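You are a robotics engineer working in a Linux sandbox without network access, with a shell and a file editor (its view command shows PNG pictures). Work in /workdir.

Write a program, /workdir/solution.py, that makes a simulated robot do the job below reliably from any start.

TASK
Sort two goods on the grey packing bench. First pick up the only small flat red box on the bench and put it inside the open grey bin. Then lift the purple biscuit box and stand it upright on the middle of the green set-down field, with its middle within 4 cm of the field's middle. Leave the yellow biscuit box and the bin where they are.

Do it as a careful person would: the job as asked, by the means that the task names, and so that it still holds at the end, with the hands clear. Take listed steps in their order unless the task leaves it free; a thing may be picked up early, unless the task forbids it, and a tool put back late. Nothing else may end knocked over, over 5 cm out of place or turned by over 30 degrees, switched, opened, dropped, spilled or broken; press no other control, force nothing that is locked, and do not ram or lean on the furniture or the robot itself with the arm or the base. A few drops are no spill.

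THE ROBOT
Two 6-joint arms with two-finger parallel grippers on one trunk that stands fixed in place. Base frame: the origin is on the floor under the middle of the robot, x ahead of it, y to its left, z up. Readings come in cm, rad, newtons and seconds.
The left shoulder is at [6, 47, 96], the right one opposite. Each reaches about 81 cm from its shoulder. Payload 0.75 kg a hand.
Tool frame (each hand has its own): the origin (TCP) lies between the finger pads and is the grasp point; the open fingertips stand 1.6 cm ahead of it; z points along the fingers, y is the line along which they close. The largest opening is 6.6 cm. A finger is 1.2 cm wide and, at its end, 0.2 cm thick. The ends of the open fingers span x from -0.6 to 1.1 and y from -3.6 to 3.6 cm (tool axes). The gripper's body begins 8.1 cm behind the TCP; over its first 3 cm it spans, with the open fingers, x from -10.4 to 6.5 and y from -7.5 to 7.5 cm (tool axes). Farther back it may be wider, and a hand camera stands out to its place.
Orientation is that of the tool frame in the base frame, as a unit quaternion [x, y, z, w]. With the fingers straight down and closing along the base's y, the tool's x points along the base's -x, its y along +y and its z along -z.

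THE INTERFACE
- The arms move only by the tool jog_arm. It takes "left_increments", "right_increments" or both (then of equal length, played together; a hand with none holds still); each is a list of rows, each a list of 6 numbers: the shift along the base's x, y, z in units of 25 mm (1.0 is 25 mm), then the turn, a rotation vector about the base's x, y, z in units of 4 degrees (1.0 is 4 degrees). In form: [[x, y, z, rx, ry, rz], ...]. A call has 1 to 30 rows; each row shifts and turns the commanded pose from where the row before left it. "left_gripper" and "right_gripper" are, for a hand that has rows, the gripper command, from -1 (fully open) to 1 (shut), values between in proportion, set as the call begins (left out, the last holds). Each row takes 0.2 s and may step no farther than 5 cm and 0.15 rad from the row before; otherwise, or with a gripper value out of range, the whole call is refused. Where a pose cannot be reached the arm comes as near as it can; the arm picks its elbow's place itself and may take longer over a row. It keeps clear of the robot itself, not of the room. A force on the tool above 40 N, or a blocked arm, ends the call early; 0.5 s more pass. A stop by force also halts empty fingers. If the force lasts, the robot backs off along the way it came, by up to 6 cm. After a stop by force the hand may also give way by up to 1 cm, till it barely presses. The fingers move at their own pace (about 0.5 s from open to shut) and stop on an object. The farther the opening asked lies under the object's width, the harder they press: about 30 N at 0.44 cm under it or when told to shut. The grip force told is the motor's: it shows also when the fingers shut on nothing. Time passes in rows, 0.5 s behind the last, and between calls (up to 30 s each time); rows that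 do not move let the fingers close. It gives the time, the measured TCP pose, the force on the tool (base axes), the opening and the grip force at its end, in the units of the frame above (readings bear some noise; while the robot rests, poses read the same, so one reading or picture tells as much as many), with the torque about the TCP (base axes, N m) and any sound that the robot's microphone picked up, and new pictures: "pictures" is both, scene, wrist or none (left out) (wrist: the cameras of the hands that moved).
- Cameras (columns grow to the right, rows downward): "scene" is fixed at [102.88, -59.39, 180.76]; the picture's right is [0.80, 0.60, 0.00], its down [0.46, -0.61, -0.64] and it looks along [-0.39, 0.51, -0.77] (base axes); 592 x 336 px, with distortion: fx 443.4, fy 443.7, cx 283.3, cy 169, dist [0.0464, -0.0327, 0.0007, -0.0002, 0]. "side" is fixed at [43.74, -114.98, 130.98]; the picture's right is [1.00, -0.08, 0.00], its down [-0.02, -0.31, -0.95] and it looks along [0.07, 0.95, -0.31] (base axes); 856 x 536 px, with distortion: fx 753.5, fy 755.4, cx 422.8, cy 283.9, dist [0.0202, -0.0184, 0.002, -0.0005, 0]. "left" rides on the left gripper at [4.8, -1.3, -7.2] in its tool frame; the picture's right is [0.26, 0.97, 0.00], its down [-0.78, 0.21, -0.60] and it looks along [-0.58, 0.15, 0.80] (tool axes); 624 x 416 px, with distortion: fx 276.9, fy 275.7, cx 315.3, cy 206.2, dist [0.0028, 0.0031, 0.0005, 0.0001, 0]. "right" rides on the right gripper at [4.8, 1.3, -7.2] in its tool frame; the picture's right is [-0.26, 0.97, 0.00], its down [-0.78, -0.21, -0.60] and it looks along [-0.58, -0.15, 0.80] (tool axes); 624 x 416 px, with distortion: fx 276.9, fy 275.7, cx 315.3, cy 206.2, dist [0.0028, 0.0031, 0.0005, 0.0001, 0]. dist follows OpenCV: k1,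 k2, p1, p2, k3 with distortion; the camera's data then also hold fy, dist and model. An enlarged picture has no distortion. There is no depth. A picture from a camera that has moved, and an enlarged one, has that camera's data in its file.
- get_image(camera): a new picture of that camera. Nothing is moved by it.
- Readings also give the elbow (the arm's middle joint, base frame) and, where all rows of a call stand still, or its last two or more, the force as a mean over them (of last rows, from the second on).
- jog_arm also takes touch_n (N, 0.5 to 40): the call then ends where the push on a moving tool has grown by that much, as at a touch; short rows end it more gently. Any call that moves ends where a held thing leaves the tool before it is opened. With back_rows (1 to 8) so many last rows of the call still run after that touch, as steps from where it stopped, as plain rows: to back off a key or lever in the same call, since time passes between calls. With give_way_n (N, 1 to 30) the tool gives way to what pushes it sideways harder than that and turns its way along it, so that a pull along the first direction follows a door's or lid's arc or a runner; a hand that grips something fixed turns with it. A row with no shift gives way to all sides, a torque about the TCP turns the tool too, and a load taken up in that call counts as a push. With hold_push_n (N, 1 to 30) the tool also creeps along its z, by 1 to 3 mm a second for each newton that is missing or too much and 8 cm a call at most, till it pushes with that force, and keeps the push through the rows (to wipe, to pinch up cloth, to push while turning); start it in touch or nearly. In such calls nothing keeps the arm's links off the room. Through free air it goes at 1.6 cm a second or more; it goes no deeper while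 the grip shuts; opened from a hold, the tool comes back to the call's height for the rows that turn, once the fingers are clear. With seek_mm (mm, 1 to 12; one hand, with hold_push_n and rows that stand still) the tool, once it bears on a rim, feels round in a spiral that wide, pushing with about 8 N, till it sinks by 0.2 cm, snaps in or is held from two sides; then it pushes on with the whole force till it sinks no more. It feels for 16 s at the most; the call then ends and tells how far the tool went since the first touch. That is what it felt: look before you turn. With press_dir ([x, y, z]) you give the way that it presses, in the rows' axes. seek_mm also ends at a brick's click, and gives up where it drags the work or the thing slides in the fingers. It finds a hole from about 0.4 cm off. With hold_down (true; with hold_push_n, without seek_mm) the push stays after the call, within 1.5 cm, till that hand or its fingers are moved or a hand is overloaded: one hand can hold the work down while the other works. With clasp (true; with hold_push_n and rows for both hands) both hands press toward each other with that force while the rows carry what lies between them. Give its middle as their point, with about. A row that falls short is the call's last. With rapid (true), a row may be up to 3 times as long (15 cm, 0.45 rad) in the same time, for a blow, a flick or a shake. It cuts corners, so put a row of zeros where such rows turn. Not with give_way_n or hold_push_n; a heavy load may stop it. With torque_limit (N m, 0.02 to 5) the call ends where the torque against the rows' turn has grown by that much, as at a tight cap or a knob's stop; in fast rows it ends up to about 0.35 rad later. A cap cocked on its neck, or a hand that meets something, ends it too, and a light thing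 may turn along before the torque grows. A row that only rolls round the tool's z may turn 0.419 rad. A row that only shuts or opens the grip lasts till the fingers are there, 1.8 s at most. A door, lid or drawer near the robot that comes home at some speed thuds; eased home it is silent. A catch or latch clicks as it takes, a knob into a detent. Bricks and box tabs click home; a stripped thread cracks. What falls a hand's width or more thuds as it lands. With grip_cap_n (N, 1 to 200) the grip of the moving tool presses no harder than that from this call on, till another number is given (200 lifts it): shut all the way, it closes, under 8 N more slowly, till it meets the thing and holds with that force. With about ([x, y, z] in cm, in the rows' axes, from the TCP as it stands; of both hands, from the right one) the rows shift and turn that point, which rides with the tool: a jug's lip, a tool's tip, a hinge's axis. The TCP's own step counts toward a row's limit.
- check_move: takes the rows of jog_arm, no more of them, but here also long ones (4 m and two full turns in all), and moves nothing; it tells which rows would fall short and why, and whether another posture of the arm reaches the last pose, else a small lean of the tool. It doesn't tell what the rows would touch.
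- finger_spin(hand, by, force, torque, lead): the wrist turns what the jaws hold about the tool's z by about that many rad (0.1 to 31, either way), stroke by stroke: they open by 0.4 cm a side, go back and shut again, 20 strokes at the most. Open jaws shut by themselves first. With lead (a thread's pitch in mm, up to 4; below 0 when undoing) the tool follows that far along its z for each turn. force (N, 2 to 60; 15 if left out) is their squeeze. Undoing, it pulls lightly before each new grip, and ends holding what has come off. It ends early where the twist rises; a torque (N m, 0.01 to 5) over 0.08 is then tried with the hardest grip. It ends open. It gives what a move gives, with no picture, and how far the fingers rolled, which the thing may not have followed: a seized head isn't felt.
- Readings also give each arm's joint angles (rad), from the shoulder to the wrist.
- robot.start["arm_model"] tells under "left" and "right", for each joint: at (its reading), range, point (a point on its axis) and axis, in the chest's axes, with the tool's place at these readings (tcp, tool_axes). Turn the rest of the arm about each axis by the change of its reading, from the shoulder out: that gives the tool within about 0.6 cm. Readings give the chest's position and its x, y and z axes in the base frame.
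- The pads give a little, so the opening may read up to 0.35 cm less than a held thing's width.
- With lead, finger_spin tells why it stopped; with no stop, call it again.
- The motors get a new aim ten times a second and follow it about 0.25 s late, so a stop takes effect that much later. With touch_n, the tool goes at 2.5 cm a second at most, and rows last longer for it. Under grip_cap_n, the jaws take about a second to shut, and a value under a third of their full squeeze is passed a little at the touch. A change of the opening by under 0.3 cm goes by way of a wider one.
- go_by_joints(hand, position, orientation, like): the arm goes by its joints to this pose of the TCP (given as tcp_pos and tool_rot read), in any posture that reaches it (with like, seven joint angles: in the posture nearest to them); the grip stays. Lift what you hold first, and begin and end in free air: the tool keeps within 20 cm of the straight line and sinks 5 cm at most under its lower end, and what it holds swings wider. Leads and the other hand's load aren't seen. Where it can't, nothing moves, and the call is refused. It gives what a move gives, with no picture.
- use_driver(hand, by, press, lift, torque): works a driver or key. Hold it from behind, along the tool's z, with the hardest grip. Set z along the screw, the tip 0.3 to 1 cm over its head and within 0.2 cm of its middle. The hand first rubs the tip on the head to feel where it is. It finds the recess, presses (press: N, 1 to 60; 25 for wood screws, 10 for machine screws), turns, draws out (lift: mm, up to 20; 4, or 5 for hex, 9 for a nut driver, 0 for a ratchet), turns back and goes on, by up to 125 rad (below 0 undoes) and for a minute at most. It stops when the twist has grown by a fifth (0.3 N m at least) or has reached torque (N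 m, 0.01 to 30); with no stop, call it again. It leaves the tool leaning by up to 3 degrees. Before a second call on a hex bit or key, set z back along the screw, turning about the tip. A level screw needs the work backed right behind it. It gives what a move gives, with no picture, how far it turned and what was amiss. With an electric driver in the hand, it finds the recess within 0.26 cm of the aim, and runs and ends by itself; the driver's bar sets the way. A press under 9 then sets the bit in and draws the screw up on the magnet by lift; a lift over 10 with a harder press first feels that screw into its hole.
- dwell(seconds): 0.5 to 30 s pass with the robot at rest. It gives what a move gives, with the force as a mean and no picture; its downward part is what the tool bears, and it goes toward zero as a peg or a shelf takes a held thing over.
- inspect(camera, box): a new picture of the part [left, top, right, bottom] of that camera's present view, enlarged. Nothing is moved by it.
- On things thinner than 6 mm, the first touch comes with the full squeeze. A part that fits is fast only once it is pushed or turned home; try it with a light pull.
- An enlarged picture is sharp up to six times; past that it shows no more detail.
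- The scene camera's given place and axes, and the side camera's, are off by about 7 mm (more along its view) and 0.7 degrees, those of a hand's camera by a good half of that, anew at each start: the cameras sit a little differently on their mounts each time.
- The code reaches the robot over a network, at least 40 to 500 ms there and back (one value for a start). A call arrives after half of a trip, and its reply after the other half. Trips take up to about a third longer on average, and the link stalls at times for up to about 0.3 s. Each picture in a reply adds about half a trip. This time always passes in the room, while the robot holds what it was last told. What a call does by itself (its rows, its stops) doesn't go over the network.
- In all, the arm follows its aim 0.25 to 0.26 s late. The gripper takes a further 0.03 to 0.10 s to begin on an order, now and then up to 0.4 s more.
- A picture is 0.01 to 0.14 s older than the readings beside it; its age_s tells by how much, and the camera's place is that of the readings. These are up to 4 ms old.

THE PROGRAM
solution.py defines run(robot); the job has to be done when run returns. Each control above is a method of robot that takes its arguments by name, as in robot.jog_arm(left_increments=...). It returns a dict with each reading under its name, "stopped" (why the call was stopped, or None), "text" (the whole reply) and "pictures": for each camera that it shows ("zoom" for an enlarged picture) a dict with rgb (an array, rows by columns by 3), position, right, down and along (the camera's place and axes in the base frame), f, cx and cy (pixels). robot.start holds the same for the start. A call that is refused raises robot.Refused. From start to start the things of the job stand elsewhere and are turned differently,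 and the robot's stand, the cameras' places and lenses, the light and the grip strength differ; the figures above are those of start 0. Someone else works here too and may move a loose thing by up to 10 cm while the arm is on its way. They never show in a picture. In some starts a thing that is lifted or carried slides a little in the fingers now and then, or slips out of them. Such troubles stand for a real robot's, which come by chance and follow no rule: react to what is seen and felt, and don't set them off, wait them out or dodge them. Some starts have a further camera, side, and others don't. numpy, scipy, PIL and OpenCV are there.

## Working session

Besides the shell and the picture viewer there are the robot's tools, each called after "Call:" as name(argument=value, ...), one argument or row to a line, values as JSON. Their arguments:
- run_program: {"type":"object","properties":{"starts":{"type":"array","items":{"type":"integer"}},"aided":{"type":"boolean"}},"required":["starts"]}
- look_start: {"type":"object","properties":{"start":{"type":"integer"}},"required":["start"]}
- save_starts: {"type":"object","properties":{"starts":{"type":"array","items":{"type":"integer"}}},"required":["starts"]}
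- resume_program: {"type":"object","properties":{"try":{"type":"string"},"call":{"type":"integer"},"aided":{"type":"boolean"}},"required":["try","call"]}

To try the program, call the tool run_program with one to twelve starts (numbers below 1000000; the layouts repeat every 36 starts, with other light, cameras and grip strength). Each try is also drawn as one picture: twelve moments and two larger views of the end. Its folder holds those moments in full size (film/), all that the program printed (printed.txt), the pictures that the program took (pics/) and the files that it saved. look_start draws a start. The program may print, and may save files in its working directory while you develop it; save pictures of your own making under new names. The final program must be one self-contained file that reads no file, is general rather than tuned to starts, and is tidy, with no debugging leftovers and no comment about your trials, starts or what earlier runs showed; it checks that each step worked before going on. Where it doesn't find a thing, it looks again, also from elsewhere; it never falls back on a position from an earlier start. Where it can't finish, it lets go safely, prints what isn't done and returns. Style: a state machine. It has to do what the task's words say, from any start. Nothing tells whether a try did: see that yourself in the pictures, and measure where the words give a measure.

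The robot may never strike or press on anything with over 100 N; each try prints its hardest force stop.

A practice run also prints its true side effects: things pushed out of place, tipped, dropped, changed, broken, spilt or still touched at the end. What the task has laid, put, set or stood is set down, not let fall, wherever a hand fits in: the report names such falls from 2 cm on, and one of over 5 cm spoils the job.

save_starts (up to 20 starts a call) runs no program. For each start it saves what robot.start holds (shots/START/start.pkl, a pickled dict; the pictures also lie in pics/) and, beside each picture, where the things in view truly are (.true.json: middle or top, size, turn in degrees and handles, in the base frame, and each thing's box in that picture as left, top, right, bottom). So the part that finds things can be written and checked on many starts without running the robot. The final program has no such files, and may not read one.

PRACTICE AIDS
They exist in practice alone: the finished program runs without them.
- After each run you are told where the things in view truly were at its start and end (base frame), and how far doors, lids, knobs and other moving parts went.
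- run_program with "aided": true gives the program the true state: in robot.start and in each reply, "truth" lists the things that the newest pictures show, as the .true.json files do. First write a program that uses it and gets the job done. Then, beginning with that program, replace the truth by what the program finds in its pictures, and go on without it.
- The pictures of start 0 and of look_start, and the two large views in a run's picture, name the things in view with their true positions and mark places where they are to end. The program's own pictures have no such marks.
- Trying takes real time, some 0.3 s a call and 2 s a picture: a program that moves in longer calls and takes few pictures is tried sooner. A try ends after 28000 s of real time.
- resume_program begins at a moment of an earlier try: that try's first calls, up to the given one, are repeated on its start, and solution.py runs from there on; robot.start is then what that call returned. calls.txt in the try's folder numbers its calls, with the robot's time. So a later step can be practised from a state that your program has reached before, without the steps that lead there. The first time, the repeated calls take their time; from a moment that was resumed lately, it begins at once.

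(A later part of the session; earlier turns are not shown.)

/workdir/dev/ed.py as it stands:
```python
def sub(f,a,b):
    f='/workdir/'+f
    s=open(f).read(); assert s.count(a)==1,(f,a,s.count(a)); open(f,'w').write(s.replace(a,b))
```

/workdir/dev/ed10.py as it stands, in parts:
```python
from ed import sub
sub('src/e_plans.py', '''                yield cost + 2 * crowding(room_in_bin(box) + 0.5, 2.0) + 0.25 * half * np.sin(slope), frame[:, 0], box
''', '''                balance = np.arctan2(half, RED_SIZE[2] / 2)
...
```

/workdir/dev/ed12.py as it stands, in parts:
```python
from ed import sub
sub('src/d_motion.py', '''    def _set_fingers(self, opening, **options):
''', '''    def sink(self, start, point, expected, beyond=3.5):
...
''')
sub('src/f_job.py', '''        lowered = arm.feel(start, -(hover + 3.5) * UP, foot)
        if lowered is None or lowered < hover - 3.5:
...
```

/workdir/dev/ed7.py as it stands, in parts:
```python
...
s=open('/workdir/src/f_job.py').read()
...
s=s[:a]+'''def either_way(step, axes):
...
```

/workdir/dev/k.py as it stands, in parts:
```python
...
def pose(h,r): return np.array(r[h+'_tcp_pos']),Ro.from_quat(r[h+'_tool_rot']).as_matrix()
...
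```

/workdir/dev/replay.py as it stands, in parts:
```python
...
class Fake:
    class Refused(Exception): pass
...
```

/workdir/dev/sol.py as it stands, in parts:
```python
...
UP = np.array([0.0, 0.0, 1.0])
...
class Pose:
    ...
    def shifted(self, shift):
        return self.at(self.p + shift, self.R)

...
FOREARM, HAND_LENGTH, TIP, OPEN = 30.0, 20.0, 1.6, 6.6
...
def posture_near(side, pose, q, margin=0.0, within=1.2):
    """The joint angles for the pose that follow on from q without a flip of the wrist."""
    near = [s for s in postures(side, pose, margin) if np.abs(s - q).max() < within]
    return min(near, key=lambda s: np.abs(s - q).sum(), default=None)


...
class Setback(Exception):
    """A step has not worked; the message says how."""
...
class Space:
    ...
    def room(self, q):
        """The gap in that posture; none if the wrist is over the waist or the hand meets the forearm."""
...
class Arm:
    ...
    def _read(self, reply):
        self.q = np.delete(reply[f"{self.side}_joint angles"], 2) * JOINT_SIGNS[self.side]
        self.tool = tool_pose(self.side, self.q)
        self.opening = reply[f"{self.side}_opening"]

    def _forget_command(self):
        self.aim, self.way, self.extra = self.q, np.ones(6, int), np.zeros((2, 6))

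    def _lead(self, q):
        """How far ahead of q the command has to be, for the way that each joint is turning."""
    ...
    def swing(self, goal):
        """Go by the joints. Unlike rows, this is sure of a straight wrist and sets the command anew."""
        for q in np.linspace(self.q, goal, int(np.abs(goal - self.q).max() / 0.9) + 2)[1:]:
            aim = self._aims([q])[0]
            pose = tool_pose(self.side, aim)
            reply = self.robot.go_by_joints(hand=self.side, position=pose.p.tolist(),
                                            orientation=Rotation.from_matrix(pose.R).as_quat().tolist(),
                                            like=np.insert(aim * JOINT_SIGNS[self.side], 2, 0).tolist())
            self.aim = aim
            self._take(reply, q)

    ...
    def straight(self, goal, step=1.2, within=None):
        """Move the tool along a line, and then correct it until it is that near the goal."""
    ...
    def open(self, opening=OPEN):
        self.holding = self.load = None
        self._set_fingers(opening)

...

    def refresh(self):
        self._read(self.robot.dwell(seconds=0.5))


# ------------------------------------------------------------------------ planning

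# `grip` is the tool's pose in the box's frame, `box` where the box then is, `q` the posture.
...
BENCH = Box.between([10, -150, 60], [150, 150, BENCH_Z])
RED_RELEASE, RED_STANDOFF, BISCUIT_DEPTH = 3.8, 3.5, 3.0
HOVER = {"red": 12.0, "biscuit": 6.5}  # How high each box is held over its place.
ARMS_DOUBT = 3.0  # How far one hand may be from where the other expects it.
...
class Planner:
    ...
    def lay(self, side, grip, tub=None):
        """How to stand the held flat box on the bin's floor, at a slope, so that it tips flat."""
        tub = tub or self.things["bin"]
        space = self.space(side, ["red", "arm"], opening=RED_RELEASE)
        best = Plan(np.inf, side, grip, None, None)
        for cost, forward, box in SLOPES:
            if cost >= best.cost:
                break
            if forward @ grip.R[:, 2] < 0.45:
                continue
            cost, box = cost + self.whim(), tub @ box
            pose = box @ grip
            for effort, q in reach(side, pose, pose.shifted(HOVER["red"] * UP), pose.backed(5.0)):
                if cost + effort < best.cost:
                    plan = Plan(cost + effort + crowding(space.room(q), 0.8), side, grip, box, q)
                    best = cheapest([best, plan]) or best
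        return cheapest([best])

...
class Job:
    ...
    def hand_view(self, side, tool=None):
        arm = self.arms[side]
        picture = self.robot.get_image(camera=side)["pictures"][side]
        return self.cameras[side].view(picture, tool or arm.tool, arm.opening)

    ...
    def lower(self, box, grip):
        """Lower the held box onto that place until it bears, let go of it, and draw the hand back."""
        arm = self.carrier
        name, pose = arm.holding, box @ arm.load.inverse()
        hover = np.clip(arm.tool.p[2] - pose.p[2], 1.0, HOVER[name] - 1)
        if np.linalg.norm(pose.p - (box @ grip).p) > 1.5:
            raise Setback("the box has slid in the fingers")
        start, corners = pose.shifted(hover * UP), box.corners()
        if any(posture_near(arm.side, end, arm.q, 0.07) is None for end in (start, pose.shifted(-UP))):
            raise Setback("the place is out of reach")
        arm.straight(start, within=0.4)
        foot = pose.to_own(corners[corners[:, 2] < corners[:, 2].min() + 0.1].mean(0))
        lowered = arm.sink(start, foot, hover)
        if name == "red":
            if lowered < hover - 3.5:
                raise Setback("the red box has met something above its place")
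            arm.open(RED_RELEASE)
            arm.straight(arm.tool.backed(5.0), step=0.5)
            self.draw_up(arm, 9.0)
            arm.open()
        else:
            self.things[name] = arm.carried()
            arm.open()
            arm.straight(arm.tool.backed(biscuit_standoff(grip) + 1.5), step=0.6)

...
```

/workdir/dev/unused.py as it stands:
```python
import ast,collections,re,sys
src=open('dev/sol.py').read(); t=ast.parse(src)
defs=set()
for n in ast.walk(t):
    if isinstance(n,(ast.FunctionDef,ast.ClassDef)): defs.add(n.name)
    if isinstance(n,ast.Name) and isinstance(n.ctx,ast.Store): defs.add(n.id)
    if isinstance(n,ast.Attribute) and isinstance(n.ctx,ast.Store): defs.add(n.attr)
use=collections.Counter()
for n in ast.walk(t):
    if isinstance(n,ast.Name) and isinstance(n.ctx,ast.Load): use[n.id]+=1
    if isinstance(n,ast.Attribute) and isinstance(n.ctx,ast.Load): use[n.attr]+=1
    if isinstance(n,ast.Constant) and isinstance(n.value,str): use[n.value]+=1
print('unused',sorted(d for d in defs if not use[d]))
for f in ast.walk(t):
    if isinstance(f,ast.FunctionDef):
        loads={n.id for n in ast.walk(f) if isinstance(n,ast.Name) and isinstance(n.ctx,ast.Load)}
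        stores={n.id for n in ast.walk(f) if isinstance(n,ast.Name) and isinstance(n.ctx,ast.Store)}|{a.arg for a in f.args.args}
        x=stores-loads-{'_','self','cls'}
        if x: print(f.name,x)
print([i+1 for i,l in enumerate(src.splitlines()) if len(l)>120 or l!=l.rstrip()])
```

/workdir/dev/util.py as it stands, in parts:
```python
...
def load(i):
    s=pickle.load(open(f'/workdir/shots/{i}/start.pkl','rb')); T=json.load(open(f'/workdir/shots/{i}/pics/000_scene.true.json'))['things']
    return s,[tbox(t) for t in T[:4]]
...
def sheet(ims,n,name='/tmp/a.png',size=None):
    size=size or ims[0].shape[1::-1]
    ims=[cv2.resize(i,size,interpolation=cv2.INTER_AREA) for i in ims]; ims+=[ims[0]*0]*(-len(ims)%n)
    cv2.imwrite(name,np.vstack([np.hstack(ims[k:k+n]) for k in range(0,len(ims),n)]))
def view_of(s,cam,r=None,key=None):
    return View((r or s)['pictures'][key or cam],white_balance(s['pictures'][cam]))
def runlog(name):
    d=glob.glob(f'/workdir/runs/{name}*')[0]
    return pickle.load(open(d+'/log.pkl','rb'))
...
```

```bash
cd /workdir && sed -n '/STATE pass_red/,/STATE grip_biscuit/p' runs/029_start1008/trace.txt | cut -c1-185 | sed -n '11,44p'; echo; grep -B7 -A4 "recover: the right" runs/029_start1075/trace.txt | cut -c1-170; cd dev; python - <<'EOF'
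from util import *
L=runlog('029_start1008'); ims=[]
for n,(k,kw,r) in enumerate(L[1],1):
    if 36<=n<=60 and k in('get_image','inspect') and kw['camera']!='right' and not (k=='get_image' and kw['camera']=='scene'):
        a=list(r['pictures'].values())[0]['rgb'][...,::-1].copy(); a=cv2.resize(a,(360,250)); cv2.putText(a,str(n),(4,20),0,0.7,(0,255,0),2); ims.append(a)
sheet(ims[:8],4)
EOF
```

```text
   #30 92 r n8 at [ 42.95 -10.11 106.15] err [-0.05  0.08 -0.2 ] dq [ 2  4 -5 -8  0  4] way -+--++ F [-20.5, -8.5, -0.4] o 6.62
   #31 96 r n21 at [ 27.99 -53.86 113.52] err [-0.03 -0.05 -0.19] dq [ 0  3  4 -3  1  0] way --+-++ F [11.0, -2.7, 9.1] o 6.62
  hold #32 red  d [-0.1   0.    0.02] [ 0.28  0.55 -0.09] [1.] [49] o 1.86 down [0.12 0.99 0.02]
STATE route_red #32 t=96
  find_bin #33 [71.66 23.06 81.25] yaw 79 tilt 0.0 q 0.94
  plan lay left cost 4.7 at [71.37 27.01 86.78] z [ 0.73  0.07 -0.68] grip [ 4.17 -1.03  0.02] [-0.71  0.7  -0.  ] box [72.62 27.99 82.79] yaw -101 tilt 73.0
  plan hand_over left cost 0.0 at [ 28.81   4.13 106.02] z [-0.25 -0.97 -0.  ] grip [ 4.17 -1.03  0.02] [-0.71  0.7  -0.  ] box [ 30.   0. 106.] yaw 120 tilt 0.0
  plan hand_over right cost 20.3 at [ 32.27  -3.94 106.  ] z [-0.5   0.87  0.  ] grip [-4.55  0.    0.  ] [1. 0. 0.] box [ 30.   0. 106.] yaw 120 tilt 0.0
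STATE lay_red #33 t=96
   swing left [ 1  0  1 -2  5  3]
  hold #37 red  d [-2.32 -0.02  1.49] [ 0.07 -2.62 -0.4 ] [0.98] [47] o 1.87 down [-0.67  0.29  0.68]
  find_bin #38 [71.66 23.06 81.25] yaw 78 tilt 0.0 q 0.88
  reframe scene [-1.44  0.34 -0.  ] now [-0.75 -0.64  0.  ]
  compare_load #39 scene [(0.89, 67), (0.89, 67), (0.24, 15), (0.99, 71), (0.88, 67)]
lay_red: the box has slid in the fingers
STATE recover #39 t=108
  hold #42 red  d [ 0.36 -0.01  0.45] [-0.33  4.68  0.21] [0.98] [52] o 1.87 down [-0.67  0.28  0.69]
   #43 116 l n4 at [ 71.5   27.   100.83] err [ 0.08 -0.06 -0.27] dq [ 0  7 -6 -2 -1 -4] way ++---+ F [-27.4, 10.6, -7.4] o 1.87
STATE route_red #43 t=116
  find_bin #44 [70.29 23.79 81.25] yaw 80 tilt 0.0 q 0.90
  plan lay left cost 2.2 at [70.12 27.12 89.11] z [ 0.61 -0.4  -0.68] grip [ 6.96 -0.75 -0.05] [-0.74  0.67  0.  ] box [70.39 24.36 82.68] yaw 80 tilt 67.0
STATE lay_red #44 t=116
   !! jog_arm stopped in row 4 (left hand): the held thing left the tool; the commanded pose is now the measured one time: 118.3 left_tcp_pos: [72.44, 29.59, 102.18] left_tool_rot: [0.8
lay_red: the left arm was stopped: stopped in row 4 (left hand): the held thing left the tool; the commanded pose is now the measured one
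STATE recover #45 t=118
   #47 fingers left 6.6 6.61 0.1
   #49 125 l n7 at [ 67.75  28.07 107.77] err [-0.13 -0.32  1.94] dq [ -4 -16 -26 -14  -9   9] way --++-- F [24.5, -10.8, 4.9] o 6.61
   #50 127 l n9 at [ 65.13  28.37 117.92] err [-0.32 -0.4   2.14] dq [ -5 -11 -40 -14  -5  10] way -----+ F [-1.4, 2.2, -9.0] o 6.61
   #51 129 l n4 at [ 65.43  28.49 117.32] err [-0.02 -0.29  1.55] dq [ -3   1 -42  -7  -5   5] way +++++- F [4.5, -2.7, 8.3] o 6.61
   #52 130 l n4 at [ 65.44  28.69 117.09] err [-0.02 -0.09  1.32] dq [  0   3 -42  -9 -12   3] way +-+++- F [23.8, -11.8, 13.2] o 6.61
   #53 132 l n4 at [ 65.55  28.76 116.65] err [ 0.09 -0.01  0.87] dq [  2   1 -24  -6   0   3] way +-+++- F [26.1, -13.2, 12.1] o 6.61
   swing left [ 5  0  4 -3 -3  3]
STATE survey #57 t=139
  goods #61 scene {'biscuit': '[51.11 -5.52 82.  ] yaw -2 tilt 0.0'}

   #140 fingers right 0.0 5.85 17.7
   !! jog_arm stopped in row 8 (right hand): the held thing left the tool; the commanded pose is now the measured one time: 245.3 left_tcp_pos: [27.74, 53.65, 113.62] lef
grip_biscuit: the right arm was stopped: stopped in row 8 (right hand): the held thing left the tool; the commanded pose is now the measured one
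STATE recover #141 t=245
   #144 fingers right 6.6 6.6 0.0
   #145 252 r n7 at [43.7  -4.65 97.81] err [0.1  0.3  1.54] dq [  1  -8 -37   1  15  -9] way +--++- F [-1.5, -5.3, -10.3] o 6.6
   #146 254 r n9 at [ 42.33  -6.2  107.44] err [0.22 0.23 1.63] dq [  0  19 -89  -7  32 -21] way +---+- F [6.6, 9.3, -3.3] o 6.6
recover: the right arm cannot reach
STATE recover #146 t=254
   #149 263 r n28 at [ 28.27 -53.65 115.14] err [0.25 0.16 1.43] dq [ 29  24 -68 -23  51  38] way --++-+ F [12.3, -1.7, 12.5] o 6.6
STATE survey #149 t=263
   #151 264 r n1 at [ 28.25 -53.65 115.08] err [0.23 0.16 1.37] dq [ 29  24 -66 -23  51  38] way --++-- F [8.7, -2.9, 8.5] o 6.6
```

View /tmp/a.png

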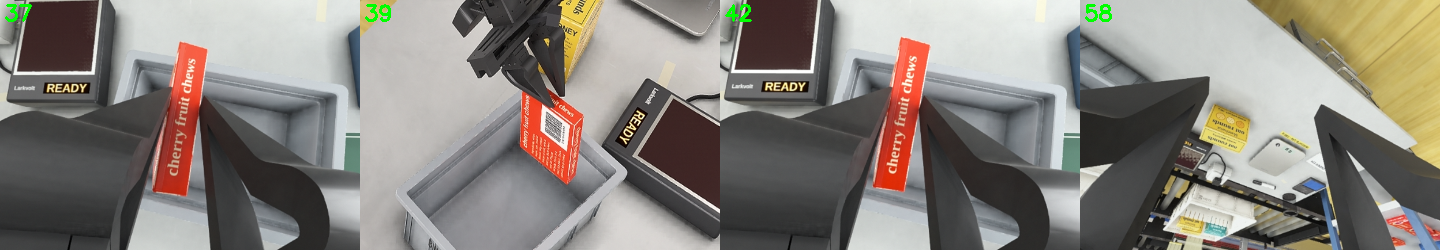

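```bash
cd /workdir/dev && cat > ed13.py <<'EOF'
from ed import sub
sub('src/f_job.py', '''        if np.linalg.norm(pose.p - (box @ grip).p) > 1.5:
            raise Setback("the box has slid in the fingers")
        start, corners = pose.shifted(hover * UP), box.corners()
        if any(posture_near(arm.side, end, arm.q, 0.07) is None for end in (start, pose.shifted(-UP))):
            raise Setback("the place is out of reach")
        arm.straight(start, within=0.4)
''', '''        start, corners = pose.shifted(hover * UP), box.corners()
        if any(posture_near(arm.side, end, arm.q, 0.07) is None for end in (start, pose, pose.shifted(-UP))):
            raise Setback("the place is out of reach")
        slid = np.linalg.norm(pose.p - (box @ grip).p) > 1.5
        space = self.planner.space(arm.side, opening=RELEASE[name])
        if slid and space.room(posture_near(arm.side, pose, arm.q)) < 0.8:
            raise Setback("the box has slid in the fingers, so that the hand has no room")
        arm.straight(start, within=0.4)
''')
sub('src/f_job.py', 'arm.open(RED_RELEASE)', 'arm.open(RELEASE[name])')
sub('src/e_plans.py', '''RED_RELEASE, RED_STANDOFF, BISCUIT_DEPTH = 3.8, 3.5, 3.0
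''', '''RED_STANDOFF, BISCUIT_DEPTH = 3.5, 3.0
RELEASE = {"red": 3.8, "biscuit": OPEN}  # How far the fingers open to let each box go.
''')
sub('src/e_plans.py', 'opening=RED_RELEASE)', 'opening=RELEASE["red"])')
sub('src/d_motion.py', '''        self.aim, self.way, self.extra = self.q, np.ones(6, int), np.zeros((2, 6))
''', '''        self.aim, self.way, self.extra = self.q, np.ones(6, int), np.zeros((2, 6))
        self.aim_known = False
''')
sub('src/d_motion.py', '''        """Go by the joints. Unlike rows, this is sure of a straight wrist and sets the command anew."""
''', '''        """Go by the joints. Unlike rows, this is sure of a straight wrist and sets the command anew."""
        self.aim_known = True
''')
sub('src/d_motion.py', '''    def refresh(self):
        self._read(self.robot.dwell(seconds=0.5))
''', '''    def refresh(self):
        """Read the arm anew and, after a stop, give it a known command again."""
        self._read(self.robot.dwell(seconds=0.5))
        if not self.aim_known:
            self.swing(self.q)
''')
EOF
python ed13.py; cd ..; sh dev/build.sh; python dev/unused.py; grep -c RED_RELEASE dev/sol.py
cat > dev/z_hybrid.py <<'EOF'

_run=run
class _Hybrid:
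    def __init__(s,robot,L,upto): s._r=robot; s.start,s.log=L; s.n=0; s.upto=upto; s.Refused=robot.Refused
    def __getattr__(s,k):
        def call(**kw):
            s.n+=1
            if s.n>s.upto: return getattr(s._r,k)(**kw)
            name,args,r=s.log[s.n-1]
            if name!=k: raise SystemExit('diverged at %d'%s.n)
            if isinstance(r,str): raise s.Refused(r)
            return r
        return call
def run(robot):
    _run(_Hybrid(robot,_pk.load(open('/workdir/runs/NAME/log.pkl','rb')),UPTO))
EOF
cat dev/soldev.py > solution.py; sed 's/NAME/029_start1008/; s/UPTO/39/' dev/z_hybrid.py >> solution.py; sed -n '34,40p' runs/029_start1008/calls.txt
```

```text
unused ['_', '__matmul__']
_learn_mount {'evidence'}
[]
0
34 105.2 s go_by_joints
35 106.9 s go_by_joints
36 108.5 s go_by_joints
37 108.7 s get_image
38 109.6 s get_image
39 110.9 s inspect
40 112.7 s dwell
```

Call:
resume_program(
  try="029_start1008",
  call=39,
)

```text
start 1008: the program ran to its end; ended at 224 s after 65 calls; force stops 0; side effects: red box was dropped, not set down; small red box was let fall 9 cm into its place; picture: runs/030_start1008/film.png
truly, at the start (base frame, cm): small red box middle [52.2, -5.9, 88.5], turned 88.0 degrees; grey order bin middle [70.7, 23.5, 81.2], turned 169.0 degrees; biscuit box middle [52.2, -5.9, 82.0], turned -2.0 degrees; green set-down field top [64.5, -13.0, 76.5], turned -90.0 degrees
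truly, at the end (base frame, cm): small red box middle [75.6, 32.3, 82.2], turned 79.0 degrees; grey order bin middle [70.7, 23.5, 81.2], turned 169.0 degrees; biscuit box middle [64.7, -13.6, 82.0], turned 0.0 degrees; green set-down field top [64.5, -13.0, 76.5], turned -90.0 degrees
truly, parts that move: start button slides from 0 (shut) to 5 (open) mm: -0 at the start, -0 to -0 on the way, -0 at the end; shipping box lid turns from 0 (shut) to 112 (open) degrees: -0 at the start, -0 to -0 on the way, -0 at the end; stop button slides from 0 (shut) to 5 (open) mm: -0 at the start, -0 to -0 on the way, -0 at the end; jog button slides from 0 (shut) to 5 (open) mm: -0 at the start, -0 to -0 on the way, -0 at the end; main switch turns from 0 (shut) to 90 (open) degrees: 90 at the start, 90 to 90 on the way, 90 at the end; reset button slides from 0 (shut) to 5 (open) mm: -0 at the start, -0 to -0 on the way, -0 at the end; lane selector turns from -60 (shut) to 60 (open) degrees: -60 at the start, -60 to -60 on the way, -60 at the end
lay_red: the left arm was stopped: stopped in row 3 (left hand): the held thing left the tool; the commanded pose is now the measured one
The red box is in the bin and the purple box stands on the field.
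su pir chl ror par ror lar re su grb chl stb su t=224
```

```bash
cd /workdir; ls runs | tail -20; cat runs/030_start1008/trace.txt | tail -40; cat runs/030_start1008/printed.txt
```

```text
026_start1020
026_start1023
026_start1024
026_start1032
026_start1043
027_start1023
028_start1008
029_start1008
029_start1023
029_start1044
029_start1046
029_start1053
029_start1054
029_start1058
029_start1066
029_start1069
029_start1070
029_start1071
029_start1075
030_start1008
   #69 181 r n1 at [47.69 -6.51 87.15] err [ 0.01 -0.1  -0.12] dq [-1  0  5 -4 -3  7] way -+---- F [-10.8, -15.7, 1.9] o 6.59
   #70 182 r n1 at [48.18 -6.4  86.63] err [-0.03  0.04 -0.02] dq [ 1  0  1 -3 -1  5] way -+-+-- F [-11.7, -16.2, 3.0] o 6.59
   #71 183 r n1 at [48.7  -6.45 85.99] err [-0.05  0.03 -0.04] dq [ 1  1 -1  0  2 -4] way -+-+-- F [-12.5, -15.9, 3.1] o 6.59
   #72 184 r n1 at [49.43 -6.5  85.53] err [0.14 0.01 0.12] dq [-2 -1  0 -4 -5 10] way -+---+ F [-13.0, -15.1, 3.5] o 6.59
   #73 185 r n1 at [49.71 -6.5  84.77] err [-0.11  0.05 -0.01] dq [ 2 -2  5 -3 -4  5] way -+-+-- F [-12.7, -16.0, 3.9] o 6.59
   #74 186 r n1 at [50.45 -6.6  84.2 ] err [ 0.09 -0.03  0.04] dq [-1  0 -2  0  0 -2] way -+-+-- F [-13.6, -17.6, 3.8] o 6.59
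  feel None
   #76 fingers right 0.0 5.85 18.3
   #77 192 r n8 at [50.63 -6.36 90.46] err [ 0.06  0.12 -0.28] dq [ 0  7 -4  0 -4  1] way ---++- F [-0.5, -2.5, -10.8] o 5.85
STATE check_lift #77 t=192
  hold #78 biscuit UNSOUND d [-3.02  0.    2.75] [-0.   -1.67 -0.03] [0.08] [5] o 5.85 down [-0.65  0.02  0.76]
STATE stand_biscuit #78 t=192
  plan stand right cost 0.3 at [ 62.31 -14.01  84.5 ] z [ 0.67 -0.01 -0.74] grip [-2.   0.   2.5] [ 0.67  0.   -0.74] box [ 64.31 -14.05  82.  ] yaw -1 tilt 0.0
   #79 194 r n7 at [ 62.51 -14.22  90.53] err [ 0.2  -0.21 -0.47] dq [ -5   5  10 -11 -17  14] way -+-+-- F [-20.8, -14.6, -1.0] o 5.84
  hold #80 biscuit  d [-0.47  0.01  0.22] [ 0.25 -3.56 -0.09] [0.91] [20] o 5.84 down [-0.67  0.    0.74]
  reframe scene [ 0.45 -0.48 -0.  ] now [ 0.19 -1.47  0.  ]
  compare_load #81 scene [(1.0, 64), (0.94, 62), (0.98, 64), (1.0, 64), (0.67, 54)]
   #82 197 r n4 at [ 62.74 -14.54  89.47] err [-0.04 -0.07 -0.89] dq [  0   9  13 -16 -15  17] way +-+--+ F [23.5, 18.0, -4.8] o 5.84
   #83 198 r n1 at [ 62.75 -14.38  89.93] err [-0.03  0.09 -0.43] dq [  3   6   5 -16  -7  19] way +--++- F [-0.1, -1.0, -11.2] o 5.84
   #84 199 r n1 at [ 62.87 -14.45  90.54] err [0.09 0.02 0.17] dq [ 0 -3  3 -9 -7  7] way ---++- F [7.2, 5.8, -9.2] o 5.84
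   #85 200 r n1 at [ 62.79 -14.83  89.59] err [ 0.01 -0.36 -0.18] dq [ -4  -5  17 -13 -10  12] way -++--+ F [3.8, 4.0, 4.4] o 5.84
   #86 201 r n1 at [ 62.69 -14.79  88.51] err [-0.09 -0.33 -0.66] dq [-4  5  7  7  0 -1] way ++-+-+ F [-19.0, -15.8, 0.0] o 5.84
   #87 202 r n1 at [ 62.63 -14.41  88.28] err [-0.15  0.06 -0.28] dq [ 2  4 -1  8  5 -3] way ++---+ F [-18.1, -15.8, 0.8] o 5.84
   #88 202 r n1 at [ 62.88 -14.45  88.1 ] err [0.1  0.02 0.13] dq [ 0  2 -9  4  6 -1] way -++--+ F [-1.4, -0.2, 2.9] o 5.84
   #89 203 r n1 at [ 62.96 -14.34  87.53] err [0.18 0.12 0.16] dq [  0   3 -10   1   0  -7] way -++--+ F [4.1, 4.0, 4.6] o 5.84
   #90 204 r n1 at [ 62.76 -14.53  86.78] err [-0.02 -0.06  0.02] dq [  0  -4   9 -11  -7   9] way -++--+ F [3.7, 3.5, 3.7] o 5.84
   #91 205 r n1 at [ 62.92 -14.59  86.24] err [ 0.14 -0.12  0.07] dq [-2  1 -4 -1  2 -3] way -+---+ F [-18.5, -14.7, 2.3] o 5.84
   #92 206 r n1 at [ 62.86 -14.49  85.62] err [ 0.08 -0.02  0.05] dq [ 0  2 -7  3  6  3] way +++--+ F [4.4, 3.5, 4.5] o 5.84
   #93 207 r n1 at [ 62.76 -14.48  84.92] err [-0.03 -0.02 -0.05] dq [  0  -2   8 -10  -9   9] way +++--+ F [4.0, 3.5, 3.1] o 5.84
   #94 208 r n1 at [ 62.96 -14.28  84.76] err [0.18 0.18 0.4 ] dq [  0   0 -12   9   2 -15] way ++---+ F [-19.1, -16.4, 4.1] o 5.87
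   #95 208 r n1 at [ 63.09 -14.39  84.76] err [0.31 0.08 0.39] dq [-2  0 -8 -5 -5  8] way +++--+ F [7.1, 6.3, 5.5] o 5.87
   #96 209 r n1 at [ 63.07 -14.34  84.7 ] err [-0.01  0.05 -0.06] dq [  0   2  -4   9   2 -10] way +++--+ F [-7.6, -6.7, 4.8] o 5.83
  feel 5.587836720261649
   #97 fingers right 6.6 6.6 0.1
   #98 215 r n17 at [ 57.05 -13.97  91.32] err [0.32 0.26 0.46] dq [  1   5 -20   1   7  -6] way +-+-++ F [16.0, 14.1, -4.8] o 6.6
STATE survey #98 t=215
   #101 224 r n27 at [ 28.1  -54.04 113.36] err [ 0.08 -0.23 -0.35] dq [-11  10   4   3  -1 -10] way --++++ F [11.0, -2.6, 7.5] o 6.6
  goods #104 scene {'biscuit': '[ 64.66 -14.41  82.  ] yaw -1 tilt 0.0'}
  find_bin #104 [71.22 22.89 81.25] yaw 78 tilt 0.0 q 0.88
The red box is in the bin and the purple box stands on the field.
lay_red: the left arm was stopped: stopped in row 3 (left hand): the held thing left the tool; the commanded pose is now the measured one
The red box is in the bin and the purple box stands on the field.
su pir chl ror par ror lar re su grb chl stb su t=224
```

```bash
cd /workdir; cat src/f_job.py
```

```text
# --------------------------------------------------------------- the state machine

COLOUR = {"red": "red", "biscuit": "purple"}
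GRIP_WIDTH = {"red": (1.3, 2.8), "biscuit": (5.2, 6.35)}
GRIP_FORCE = {"red": 28.0, "biscuit": 21.0}  # A harder squeeze dents the cartons.
LEAST_BITE = {"red": 0.9, "biscuit": 2.0}
LEAST_MATCH = {"red": 0.55, "biscuit": 0.75}  # The share of its outline that a box shows from close by.
ONWARD = {"red": "route_red", "biscuit": "stand_biscuit"}  # The state that goes on with a held box.
FINDERS = {"bin": (find_bin, 0.62), "field": (find_field, 0.2)}
FIELD_TOLERANCE = 2.6
MOST_SETBACKS, MOST_PASSES, MOST_STEPS = 12, 5, 70
LEVEL = np.array([1.0, 1.0, 0.0])


def rest_posture(side, outward):
    return np.array([outward * np.sign(SHOULDER[side][1]), -0.45, 1.75, 0.0, 1.75, 0.0])


def either_way(step, axes):
    return [sign * step * axis for axis in axes for sign in (1, -1)]


def best_fit(view, boxes, names, spread, search, shifts=()):
    """The best of the fits that start where the boxes are thought to be, or at these shifts from there."""
    return max((Fit(view, [box.shifted(shift) for box in boxes], [COLOUR[name] for name in names], spread,
                    (0.3, 0.3, 0.03), search) for shift in [np.zeros(3), *shifts]), key=lambda fit: fit.score)


def likeliest_fit(view, boxes, names, spread, search, shifts):
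    """The fit where the boxes are thought to be, unless that is poor and a shifted one is much better."""
    fit = best_fit(view, boxes, names, spread, search)
    if fit.match[0] >= LEAST_MATCH[names[0]] + 0.15:
        return fit
    other = best_fit(view, boxes, names, spread, search, shifts)
    return other if other.score > 1.25 * fit.score else fit


class Job:
    """Each state is a method that does one step and returns the name of the next state.

    begin, survey, pinch_red, check_lift, route_red, (pass_red, route_red,) lay_red, survey,
    grip_biscuit, check_lift, stand_biscuit, survey, done. A setback leads to recover.
    """

    def __init__(self, robot):
        self.robot = robot
        pictures = robot.start["pictures"]
        self.arms = {side: Arm(robot, side) for side in SHOULDER}
        self.cameras = {side: HandCamera(pictures[side], arm.tool) for side, arm in self.arms.items()}
        self.fixed = {name: View(pictures[name], white_balance(pictures[name]))
                      for name in ("scene", "side") if name in pictures}
        self.drift = {name: np.zeros(3) for name in self.fixed}
        self.things, self.source = {}, {}
        self.planner = Planner(self.things, self.arms, self.cameras)
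        self.next_plan = self.taken_from = self.fallen = None
        self.red_done = self.biscuit_done = False
        self.setbacks = self.passes = 0
        self.regrips_left = {"red": 1, "biscuit": 3}

    def run(self):
        state = "begin"
        for _ in range(MOST_STEPS):
            if state == "done" or self.setbacks > MOST_SETBACKS:
                break
            try:
                state = getattr(self, state)()
            except Exception as trouble:  # Whatever has gone wrong, the hands must be got clear.
                print(f"{state}: {trouble}")
                self.setbacks += 1
                self.planner.variety = min(0.4 * (self.setbacks - 1), 2.0)
                state = "recover"
        if state == "done":
            print("The red box is in the bin and the purple box stands on the field.")
        else:
            self.give_up()

    @property
    def carrier(self):
        """The arm that holds a box, if one does."""
        return next((arm for arm in self.arms.values() if arm.holding), None)

    # ---- looking

    def hand_view(self, side, tool=None):
        arm = self.arms[side]
        picture = self.robot.get_image(camera=side)["pictures"][side]
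        return self.cameras[side].view(picture, tool or arm.tool, arm.opening)

    def fixed_view(self, camera, around=None, half=16.0):
        """A fixed camera's picture, enlarged around a place if one is given; None if that is out of view."""
        whole = self.fixed[camera]
        if around is None:
            picture = self.robot.get_image(camera=camera)["pictures"][camera]
        else:
            centre = whole.project(around - self.drift[camera])
            pixels = whole.K[0, 0] * half / whole.depth(around)
            box = np.clip([centre - pixels, centre + pixels], 0, [whole.width, whole.height]).astype(int)
            if (box[1] - box[0]).min() < max(pixels * 0.7, 8):
                return None
            picture = self.robot.inspect(camera=camera, box=box.ravel().tolist())["pictures"]["zoom"]
        view = View(picture, whole.gains)
        view.pose = view.pose.shifted(self.drift[camera])
        view.solids = [solid for arm in self.arms.values() for solid in arm_solids(arm.side, arm.q, arm.opening)]
        return view

    def views(self):
        """Pictures of the bench from one place after another, each with its camera's name."""
        for camera in self.fixed:
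            yield camera, self.fixed_view(camera)
        for side, arm in self.arms.items():
            for inward in (0.9, 0.45):
                arm.travel(rest_posture(side, -inward) + [0, 0.45, -0.45, 0, 0, 0], self.planner.space(side))
                yield side, self.hand_view(side)
            self.park(side)

    def seek_goods(self, camera, view):
        """The upright box, with the flat one on it if that is still there."""
        places = view.blobs("purple", BENCH_Z + BISCUIT_SIZE[2] / 2, 12)
        if places and camera in self.fixed:
            view = self.fixed_view(camera, places[0] + UP) or view
        fit = find_goods(view, stacked=not self.red_done) or find_goods(view, stacked=False)
        return dict(zip(("biscuit", "red"), fit.boxes)) if fit else {}

    def seek(self, camera, view, found):
        """Add to `found` what this picture shows of the things that are still missing."""
        before = set(found)
        if "biscuit" not in found:
            found.update(self.seek_goods(camera, view))
        if "yellow" not in found:
            for place in view.blobs("yellow", BENCH_Z + BISCUIT_SIZE[2] / 2, 45)[:1]:
                if place[0] > 30:
                    found["yellow"] = Box.standing(place, 0, [14.0, 14.0, BISCUIT_SIZE[2]])
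        goods = [found[name] for name in COLOUR if name in found]
        for name, (finder, good) in FINDERS.items():
            if name not in found:
                box, quality = finder(view, goods + [found[key] for key in found.keys() & {"bin"}])
                if quality > good:
                    found[name] = box
        if "red" not in found and "bin" in found and red_in_bin(view, found["bin"], goods) > 10:
            self.red_done = True
        self.source.update({name: camera for name in found.keys() - before})

    def reframe(self, camera, shift):
        """Shift a fixed camera and all that it has found, so that they agree with the arm at work."""
        self.drift[camera] = self.drift[camera] + shift * LEVEL
        for name, box in self.things.items():
            if self.source[name] == camera:
                self.things[name] = box.shifted(shift * LEVEL)

    def first_fit(self, side, names, boxes):
        """The boxes in the hand's picture, looked for well beyond where they are thought to be."""
        view = self.hand_view(side)
        spread = (2.5, 2.5, 2.5, 0.1, 0.1, 0.2) if self.carrier else (2.5, 2.5, 1.5, 0.06, 0.06, 0.1)
        patches = [view.pose.p + view.rays(centre)[0] * view.depth(boxes[0].p) - boxes[0].p
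                   for _, centre in view.patches(COLOUR[names[0]])[:1]]
        shifts = either_way(3.5, view.pose.R.T[:2]) + [shift for shift in patches if np.linalg.norm(shift) < 12]
        return best_fit(view, boxes, names, spread, 3.5, shifts)

    def close_fit(self, side, names, boxes):
        """The boxes in the hand's picture, looked for close to where the hand last saw them."""
        view, spread = self.hand_view(side), (0.8, 0.8, 0.8, 0.03, 0.03, 0.04)
        return likeliest_fit(view, boxes, names, spread, 1.5, either_way(1.5, view.pose.R.T[:2]))

    def compare_cameras(self, names, boxes):
        """Split the difference between the camera that found these boxes and the hand's camera."""
        camera, known = self.source[names[0]], [self.things[name] for name in names]
        view = self.fixed_view(camera, known[0].p) if camera in self.fixed else None
        fit = view and best_fit(view, known, names, ON_BENCH, 3.0)
        if fit and fit.sound():
            self.reframe(camera, 0.6 * (boxes[0].p - fit.box.p))
        self.things.update(zip(names, boxes))

    def find_again(self, name, camera):
        """The bin or the field, looked for near its last place; None if it doesn't show well."""
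        finder, good = FINDERS[name]
        in_front = [self.things[key] for key in COLOUR if key in self.things] + [self.carrier.carried()]
        box, quality = finder(self.fixed_view(camera), in_front, near=self.things[name].p)
        return box if quality > good else None

    def bin_has_moved(self):
        tub = self.things["bin"]
        seen = self.source["bin"] in self.fixed and self.find_again("bin", self.source["bin"])
        if not seen:
            return False
        self.things["bin"] = seen
        return np.linalg.norm(seen.p - tub.p) + 12 * abs(np.sin(seen.yaw - tub.yaw)) > 2.0

    def compare_load(self, target):
        """Set the target's place right by a fixed camera that shows both it and the held box."""
        carried = self.carrier.carried()
        for camera in sorted(self.fixed, key=lambda camera: camera != self.source[target]):
            view = self.fixed_view(camera, carried.p, 15.0)
            spread = (3.0, 3.0, 0.05 if camera == "scene" else 1.0, 0.08, 0.08, 0.08)
            shifts = either_way(3.5, np.eye(3)[:2])
            fit = view and best_fit(view, [carried], [self.carrier.holding], spread, 3.5, shifts)
            if fit and fit.sound(0.6, 20):
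                seen = self.things[target] if camera == self.source[target] else self.find_again(target, camera)
                if seen:
                    self.things[target], self.source[target] = seen, camera
                    return self.reframe(camera, carried.p - fit.box.p)

    def check_hold(self):
        """Make sure that the box is still in the hand, and see how it sits there."""
        arm = self.carrier
        if not self.grips(arm, arm.holding):
            raise Setback(f"the {COLOUR[arm.holding]} box is no longer in the hand")
        view = self.hand_view(arm.side, Pose(np.zeros(3)))
        outward, downward = np.array([0, 0, 1.2]), -1.2 * arm.tool.R[2] * [1, 0, 1]
        slides = [a * outward + b * downward for a, b in ((1, 0), (2, 0), (1, 1), (0, 2), (1, 2), (0, 3))]
        fit = likeliest_fit(view, [arm.load], [arm.holding], IN_JAWS, 3.0, slides)
        if fit.sound():
            arm.load = fit.box

    # ---- moves shared by several states

    def park(self, side):
        """Draw the arm aside, to where it hides the least from the scene camera."""
        grid = np.array(list(itertools.product(range(24, 80, 5), range(-38, 48, 5), (BENCH_Z, BENCH_Z + 12))))
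        eye = self.fixed["scene"].pose.p

        def hidden(outward):
            solids = arm_solids(side, rest_posture(side, outward), OPEN)
            return np.any([solid.hides(eye, grid, 2.0) for solid in solids], axis=0).mean() + 0.01 * outward

        self.arms[side].travel(rest_posture(side, min((0.3, 0.8, 1.4), key=hidden)), self.planner.space(side))

    def carry(self, q):
        arm = self.carrier
        arm.travel(q, self.planner.space(arm.side, opening=arm.opening, load=arm.load))

    @staticmethod
    def grips(arm, name):
        return GRIP_WIDTH[name][0] < arm.opening < GRIP_WIDTH[name][1]

    def look_at(self, plan, names):
        """Bring the open hand to where its camera has a full view of the boxes. Returns them as seen."""
        arm, giver = self.arms[plan.side], self.carrier
        boxes = [giver.carried()] if giver else [self.things[name] for name in names]
        for _ in range(3):
            space = self.planner.space(plan.side)
            look = self.planner.look(plan._replace(box=boxes[0]), space, ARMS_DOUBT if giver else 1.0)
            if look is None:
                raise Setback("there is no room to look at the box")
            arm.travel(look.q, space)
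            fit = self.first_fit(plan.side, names, boxes)
            if fit.match[0] < 0.4 or fit.hits[0] < 14:
                break
            settled = fit.match[0] > 0.7 and np.linalg.norm(fit.box.p - boxes[0].p) < 3.5
            boxes = fit.boxes
            if giver:
                self.planner.set_skew(plan.side, fit.box.p - giver.carried().p)
            else:
                self.compare_cameras(names, boxes)
            if settled:
                return boxes
        raise Setback(f"the {plan.side} hand does not see the {COLOUR[names[0]]} box where it should be")

    def line_up(self, plan, names, standoff, within):
        """Bring the open hand to its standoff from the grip, by its own camera. Returns the box."""
        arm, boxes = self.arms[plan.side], self.look_at(plan, names)
        q = posture_near(plan.side, boxes[0] @ plan.grip, arm.q, 0.04)
        if q is None or (self.carrier is None and self.planner.space(plan.side, names).room(q) < 0.8):
            raise Setback("the grip that was chosen cannot be had where the box is")
        for _ in range(5):
            arm.straight((boxes[0] @ plan.grip).backed(standoff), within=within)
            fit = self.close_fit(plan.side, names, boxes)
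            if fit.match[0] < LEAST_MATCH[names[0]] or fit.hits[0] < 14:
                raise Setback(f"the {COLOUR[names[0]]} box is no longer where the {plan.side} hand saw it")
            boxes = fit.boxes
            miss = (boxes[0] @ plan.grip).backed(standoff - TIP).to_own(arm.tool.to_base([0, 0, TIP]))
            if (np.abs(miss) < [0.7, within, 0.7]).all():
                return boxes[0]
        raise Setback("the hand does not come into line with the box")

    def take_hold(self, name, plan):
        arm = self.arms[plan.side]
        arm.shut(GRIP_FORCE[name])
        if not self.grips(arm, name):
            raise Setback(f"the fingers did not close on the {COLOUR[name]} box")
        arm.holding, arm.load = name, plan.grip.inverse() @ plan.box.at(np.zeros(3), np.eye(3))
        self.taken_from, self.fallen = arm.carried(), None
        self.things.pop(name, None)

    def draw_up(self, arm, height):
        """Raise the hand by up to that height, drawing it in where the arm is too short."""
        inward = unit((SHOULDER[arm.side] - arm.tool.p) * LEVEL)
        for share, pull in itertools.product((1.0, 0.5), (0.0, 0.3)):
            goal = arm.tool.shifted(share * height * (UP + pull * inward))
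            if line(arm.side, arm.q, goal):
                return arm.straight(goal, within=1.0)

    def hover(self, plan):
        """Carry the held box to over its planned place."""
        self.carry(posture_near(plan.side, (plan.box @ plan.grip).shifted(HOVER[self.carrier.holding] * UP), plan.q))
        self.check_hold()

    def lower(self, box, grip):
        """Lower the held box onto that place until it bears, let go of it, and draw the hand back."""
        arm = self.carrier
        name, pose = arm.holding, box @ arm.load.inverse()
        hover = np.clip(arm.tool.p[2] - pose.p[2], 1.0, HOVER[name] - 1)
        start, corners = pose.shifted(hover * UP), box.corners()
        if any(posture_near(arm.side, end, arm.q, 0.07) is None for end in (start, pose, pose.shifted(-UP))):
            raise Setback("the place is out of reach")
        slid = np.linalg.norm(pose.p - (box @ grip).p) > 1.5
        space = self.planner.space(arm.side, opening=RELEASE[name])
        if slid and space.room(posture_near(arm.side, pose, arm.q)) < 0.8:
            raise Setback("the box has slid in the fingers, so that the hand has no room")
        arm.straight(start, within=0.4)
        foot = pose.to_own(corners[corners[:, 2] < corners[:, 2].min() + 0.1].mean(0))
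        lowered = arm.sink(start, foot, hover)
        if name == "red":
            if lowered < hover - 3.5:
                raise Setback("the red box has met something above its place")
            arm.open(RELEASE[name])
            arm.straight(arm.tool.backed(5.0), step=0.5)
            self.draw_up(arm, 9.0)
            arm.open()
        else:
            self.things[name] = arm.carried()
            arm.open()
            arm.straight(arm.tool.backed(biscuit_standoff(grip) + 1.5), step=0.6)

    def set_down(self, plan, target):
        """Carry the held box over its place at the target, line it up there, and leave it there."""
        before = self.things[target]
        self.hover(plan)
        if target == "bin" and self.bin_has_moved():
            raise Setback("the bin has been moved")
        self.compare_load(target)
        self.lower(plan.box.shifted(self.things[target].p - before.p), plan.grip)

    def put_aside(self):
        """Leave the held box on the bare bench."""
        plan = self.planner.put_aside(self.carrier)
        if plan is None:
            raise Setback("there is no free place on the bench")
        self.hover(plan)
        self.lower(plan.box, plan.grip)

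    def let_down(self):
        """Leave the held box on whatever is below it."""
        arm = self.carrier
        arm.sink(arm.tool, arm.load.p, arm.carried().corners()[:, 2].min() - BENCH_Z)
        arm.open()

    def clear_away(self, arm):
        """Open the hand, draw it out of where it is, and park it."""
        if arm.opening < OPEN - 0.1:
            arm.open()
        if arm.tool.p[2] < 109:
            space, path = self.planner.space(arm.side), line(arm.side, arm.q, arm.tool.backed(6.0))
            if path and space.room(path[-1]) >= min(space.room(arm.q), 2.0):
                arm.follow(path)
            self.draw_up(arm, 8.0)
        self.park(arm.side)

    # ---- states

    def begin(self):
        for arm in self.arms.values():
            arm.swing(arm.q - [0, 0.05, 0, 0, 0, 0])
        return "survey"

    def survey(self):
        for side in self.arms:
            self.park(side)
            self.hand_view(side)
        found = {name: self.things[name] for name in self.things.keys() & {"field"}}
        self.things.pop("red", None)
        for camera, view in self.views():
            self.seek(camera, view, found)
            self.things.update(found)
            if {"biscuit", "bin", "field"} <= found.keys() and (self.red_done or "red" in found):
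                break
        else:
            raise Setback("not all things can be found")
        off_middle = np.linalg.norm((found["biscuit"].p - found["field"].p)[:2])
        self.biscuit_done = off_middle < FIELD_TOLERANCE and self.fallen != "biscuit"
        if not self.red_done:
            return "pinch_red"
        return "done" if self.biscuit_done else "grip_biscuit"

    def pinch_red(self):
        plan = self.planner.pinch()
        if plan is None:
            raise Setback("no hand reaches the red box")
        arm = self.arms[plan.side]
        red = self.line_up(plan, ["red", "biscuit"], RED_STANDOFF, 0.4)
        arm.straight((red @ plan.grip).shifted(0.3 * UP), step=0.8, within=0.2)
        self.take_hold("red", plan)
        self.draw_up(arm, 6.0)
        return "check_lift"

    def route_red(self):
        """Decide whether the hand that has the red box can lay it into the bin itself."""
        self.bin_has_moved()
        side, grip = self.carrier.side, self.carrier.load.inverse()
        self.next_plan = own = self.planner.lay(side, grip)
        if own and own.cost < 3.5:
            return "lay_red"
        plans = self.planner.hand_over(side, grip) if self.passes < MOST_PASSES else None
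        if plans and (own is None or plans[1].cost + 2.5 + self.passes < own.cost):
            self.next_plan = plans
            return "pass_red"
        if own is None:
            raise Setback("no hand reaches into the bin")
        return "lay_red"

    def pass_red(self):
        give, take = self.next_plan
        giver, taker = self.arms[give.side], self.arms[take.side]
        self.carry(give.q)
        self.check_hold()
        red = self.line_up(take, ["red"], RED_STANDOFF + 0.8, 0.4)
        taker.straight(red @ take.grip, step=0.8, within=0.2)
        self.take_hold("red", take)
        self.passes += 1
        giver.open()
        giver.straight(giver.tool.backed(7.0))
        self.park(give.side)
        self.planner.set_skew(give.side, np.zeros(3))
        self.check_hold()
        return "route_red"

    def lay_red(self):
        self.set_down(self.next_plan, "bin")
        return "survey"

    def grip_biscuit(self):
        plans = self.planner.move_biscuit()
        if plans is None:
            raise Setback("no hand can take the purple box to the field")
        take, put = plans
        self.next_plan = self.things["field"].inverse() @ put.box
        arm, standoff = self.arms[take.side], biscuit_standoff(take.grip)
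        goal = self.line_up(take, ["biscuit"], standoff, 0.12) @ take.grip
        if arm.feel(goal.backed(standoff), standoff * goal.R[:, 2], [0, 0, TIP], step=0.9) is not None:
            raise Setback("a finger has met the purple box")
        self.take_hold("biscuit", take)
        self.draw_up(arm, HOVER["biscuit"])
        return "check_lift"

    def stand_biscuit(self):
        arm, grip = self.carrier, self.carrier.load.inverse()
        staging = np.linalg.norm(self.next_plan.p[:2]) > 4
        places = [(0.0, self.things["field"] @ self.next_plan)] if staging else self.planner.field_places()
        plan = (self.planner.stand(arm.side, grip, places, arm.q)
                or self.planner.stand(arm.side, grip, self.planner.bench_places(), arm.q))
        if plan is None:
            raise Setback("there is no place to stand the purple box")
        self.set_down(plan, "field")
        return "survey"

    def check_lift(self):
        """If the lifted box has slid to the fingertips, put it back, to take it anew."""
        self.check_hold()
        arm = self.carrier
        if arm.bite() > LEAST_BITE[arm.holding] or not self.regrips_left[arm.holding]:
            return ONWARD[arm.holding]
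        print(f"The {COLOUR[arm.holding]} box has slid in the fingers and is put back.")
        self.regrips_left[arm.holding] -= 1
        self.lower(self.taken_from, arm.load.inverse())
        return "survey"

    def recover(self):
        """Get the hands clear, and go on from what they hold."""
        for arm in self.arms.values():
            arm.refresh()
            if arm.holding and not self.grips(arm, arm.holding):
                self.fallen = arm.holding
                arm.open()
        for arm in self.arms.values():
            if not arm.holding:
                self.clear_away(arm)
        arm = self.carrier
        if arm is None:
            return "survey"
        self.check_hold()
        low = BENCH_Z + HOVER[arm.holding] - arm.carried().corners()[:, 2].min()
        if low > 1:
            self.draw_up(arm, low)
        return ONWARD[arm.holding]

    def give_up(self):
        """Set down on the bench what is still held, get the hands clear, and tell what is not done."""
        for let_go in (self.put_aside, self.put_aside, self.let_down):
            try:
                self.recover()
                if self.carrier:
                    let_go()
                    self.recover()
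                break
            except Exception as trouble:
                print(f"give_up: {trouble}")
        if self.carrier:
            print(f"The {self.carrier.side} hand has found no safe place for the {COLOUR[self.carrier.holding]} box.")
        if not self.red_done:
            print("Not done: the red box is not in the bin.")
        if not self.biscuit_done:
            print("Not done: the purple box does not stand on the middle of the field.")


def run(robot):
    Job(robot).run()
```

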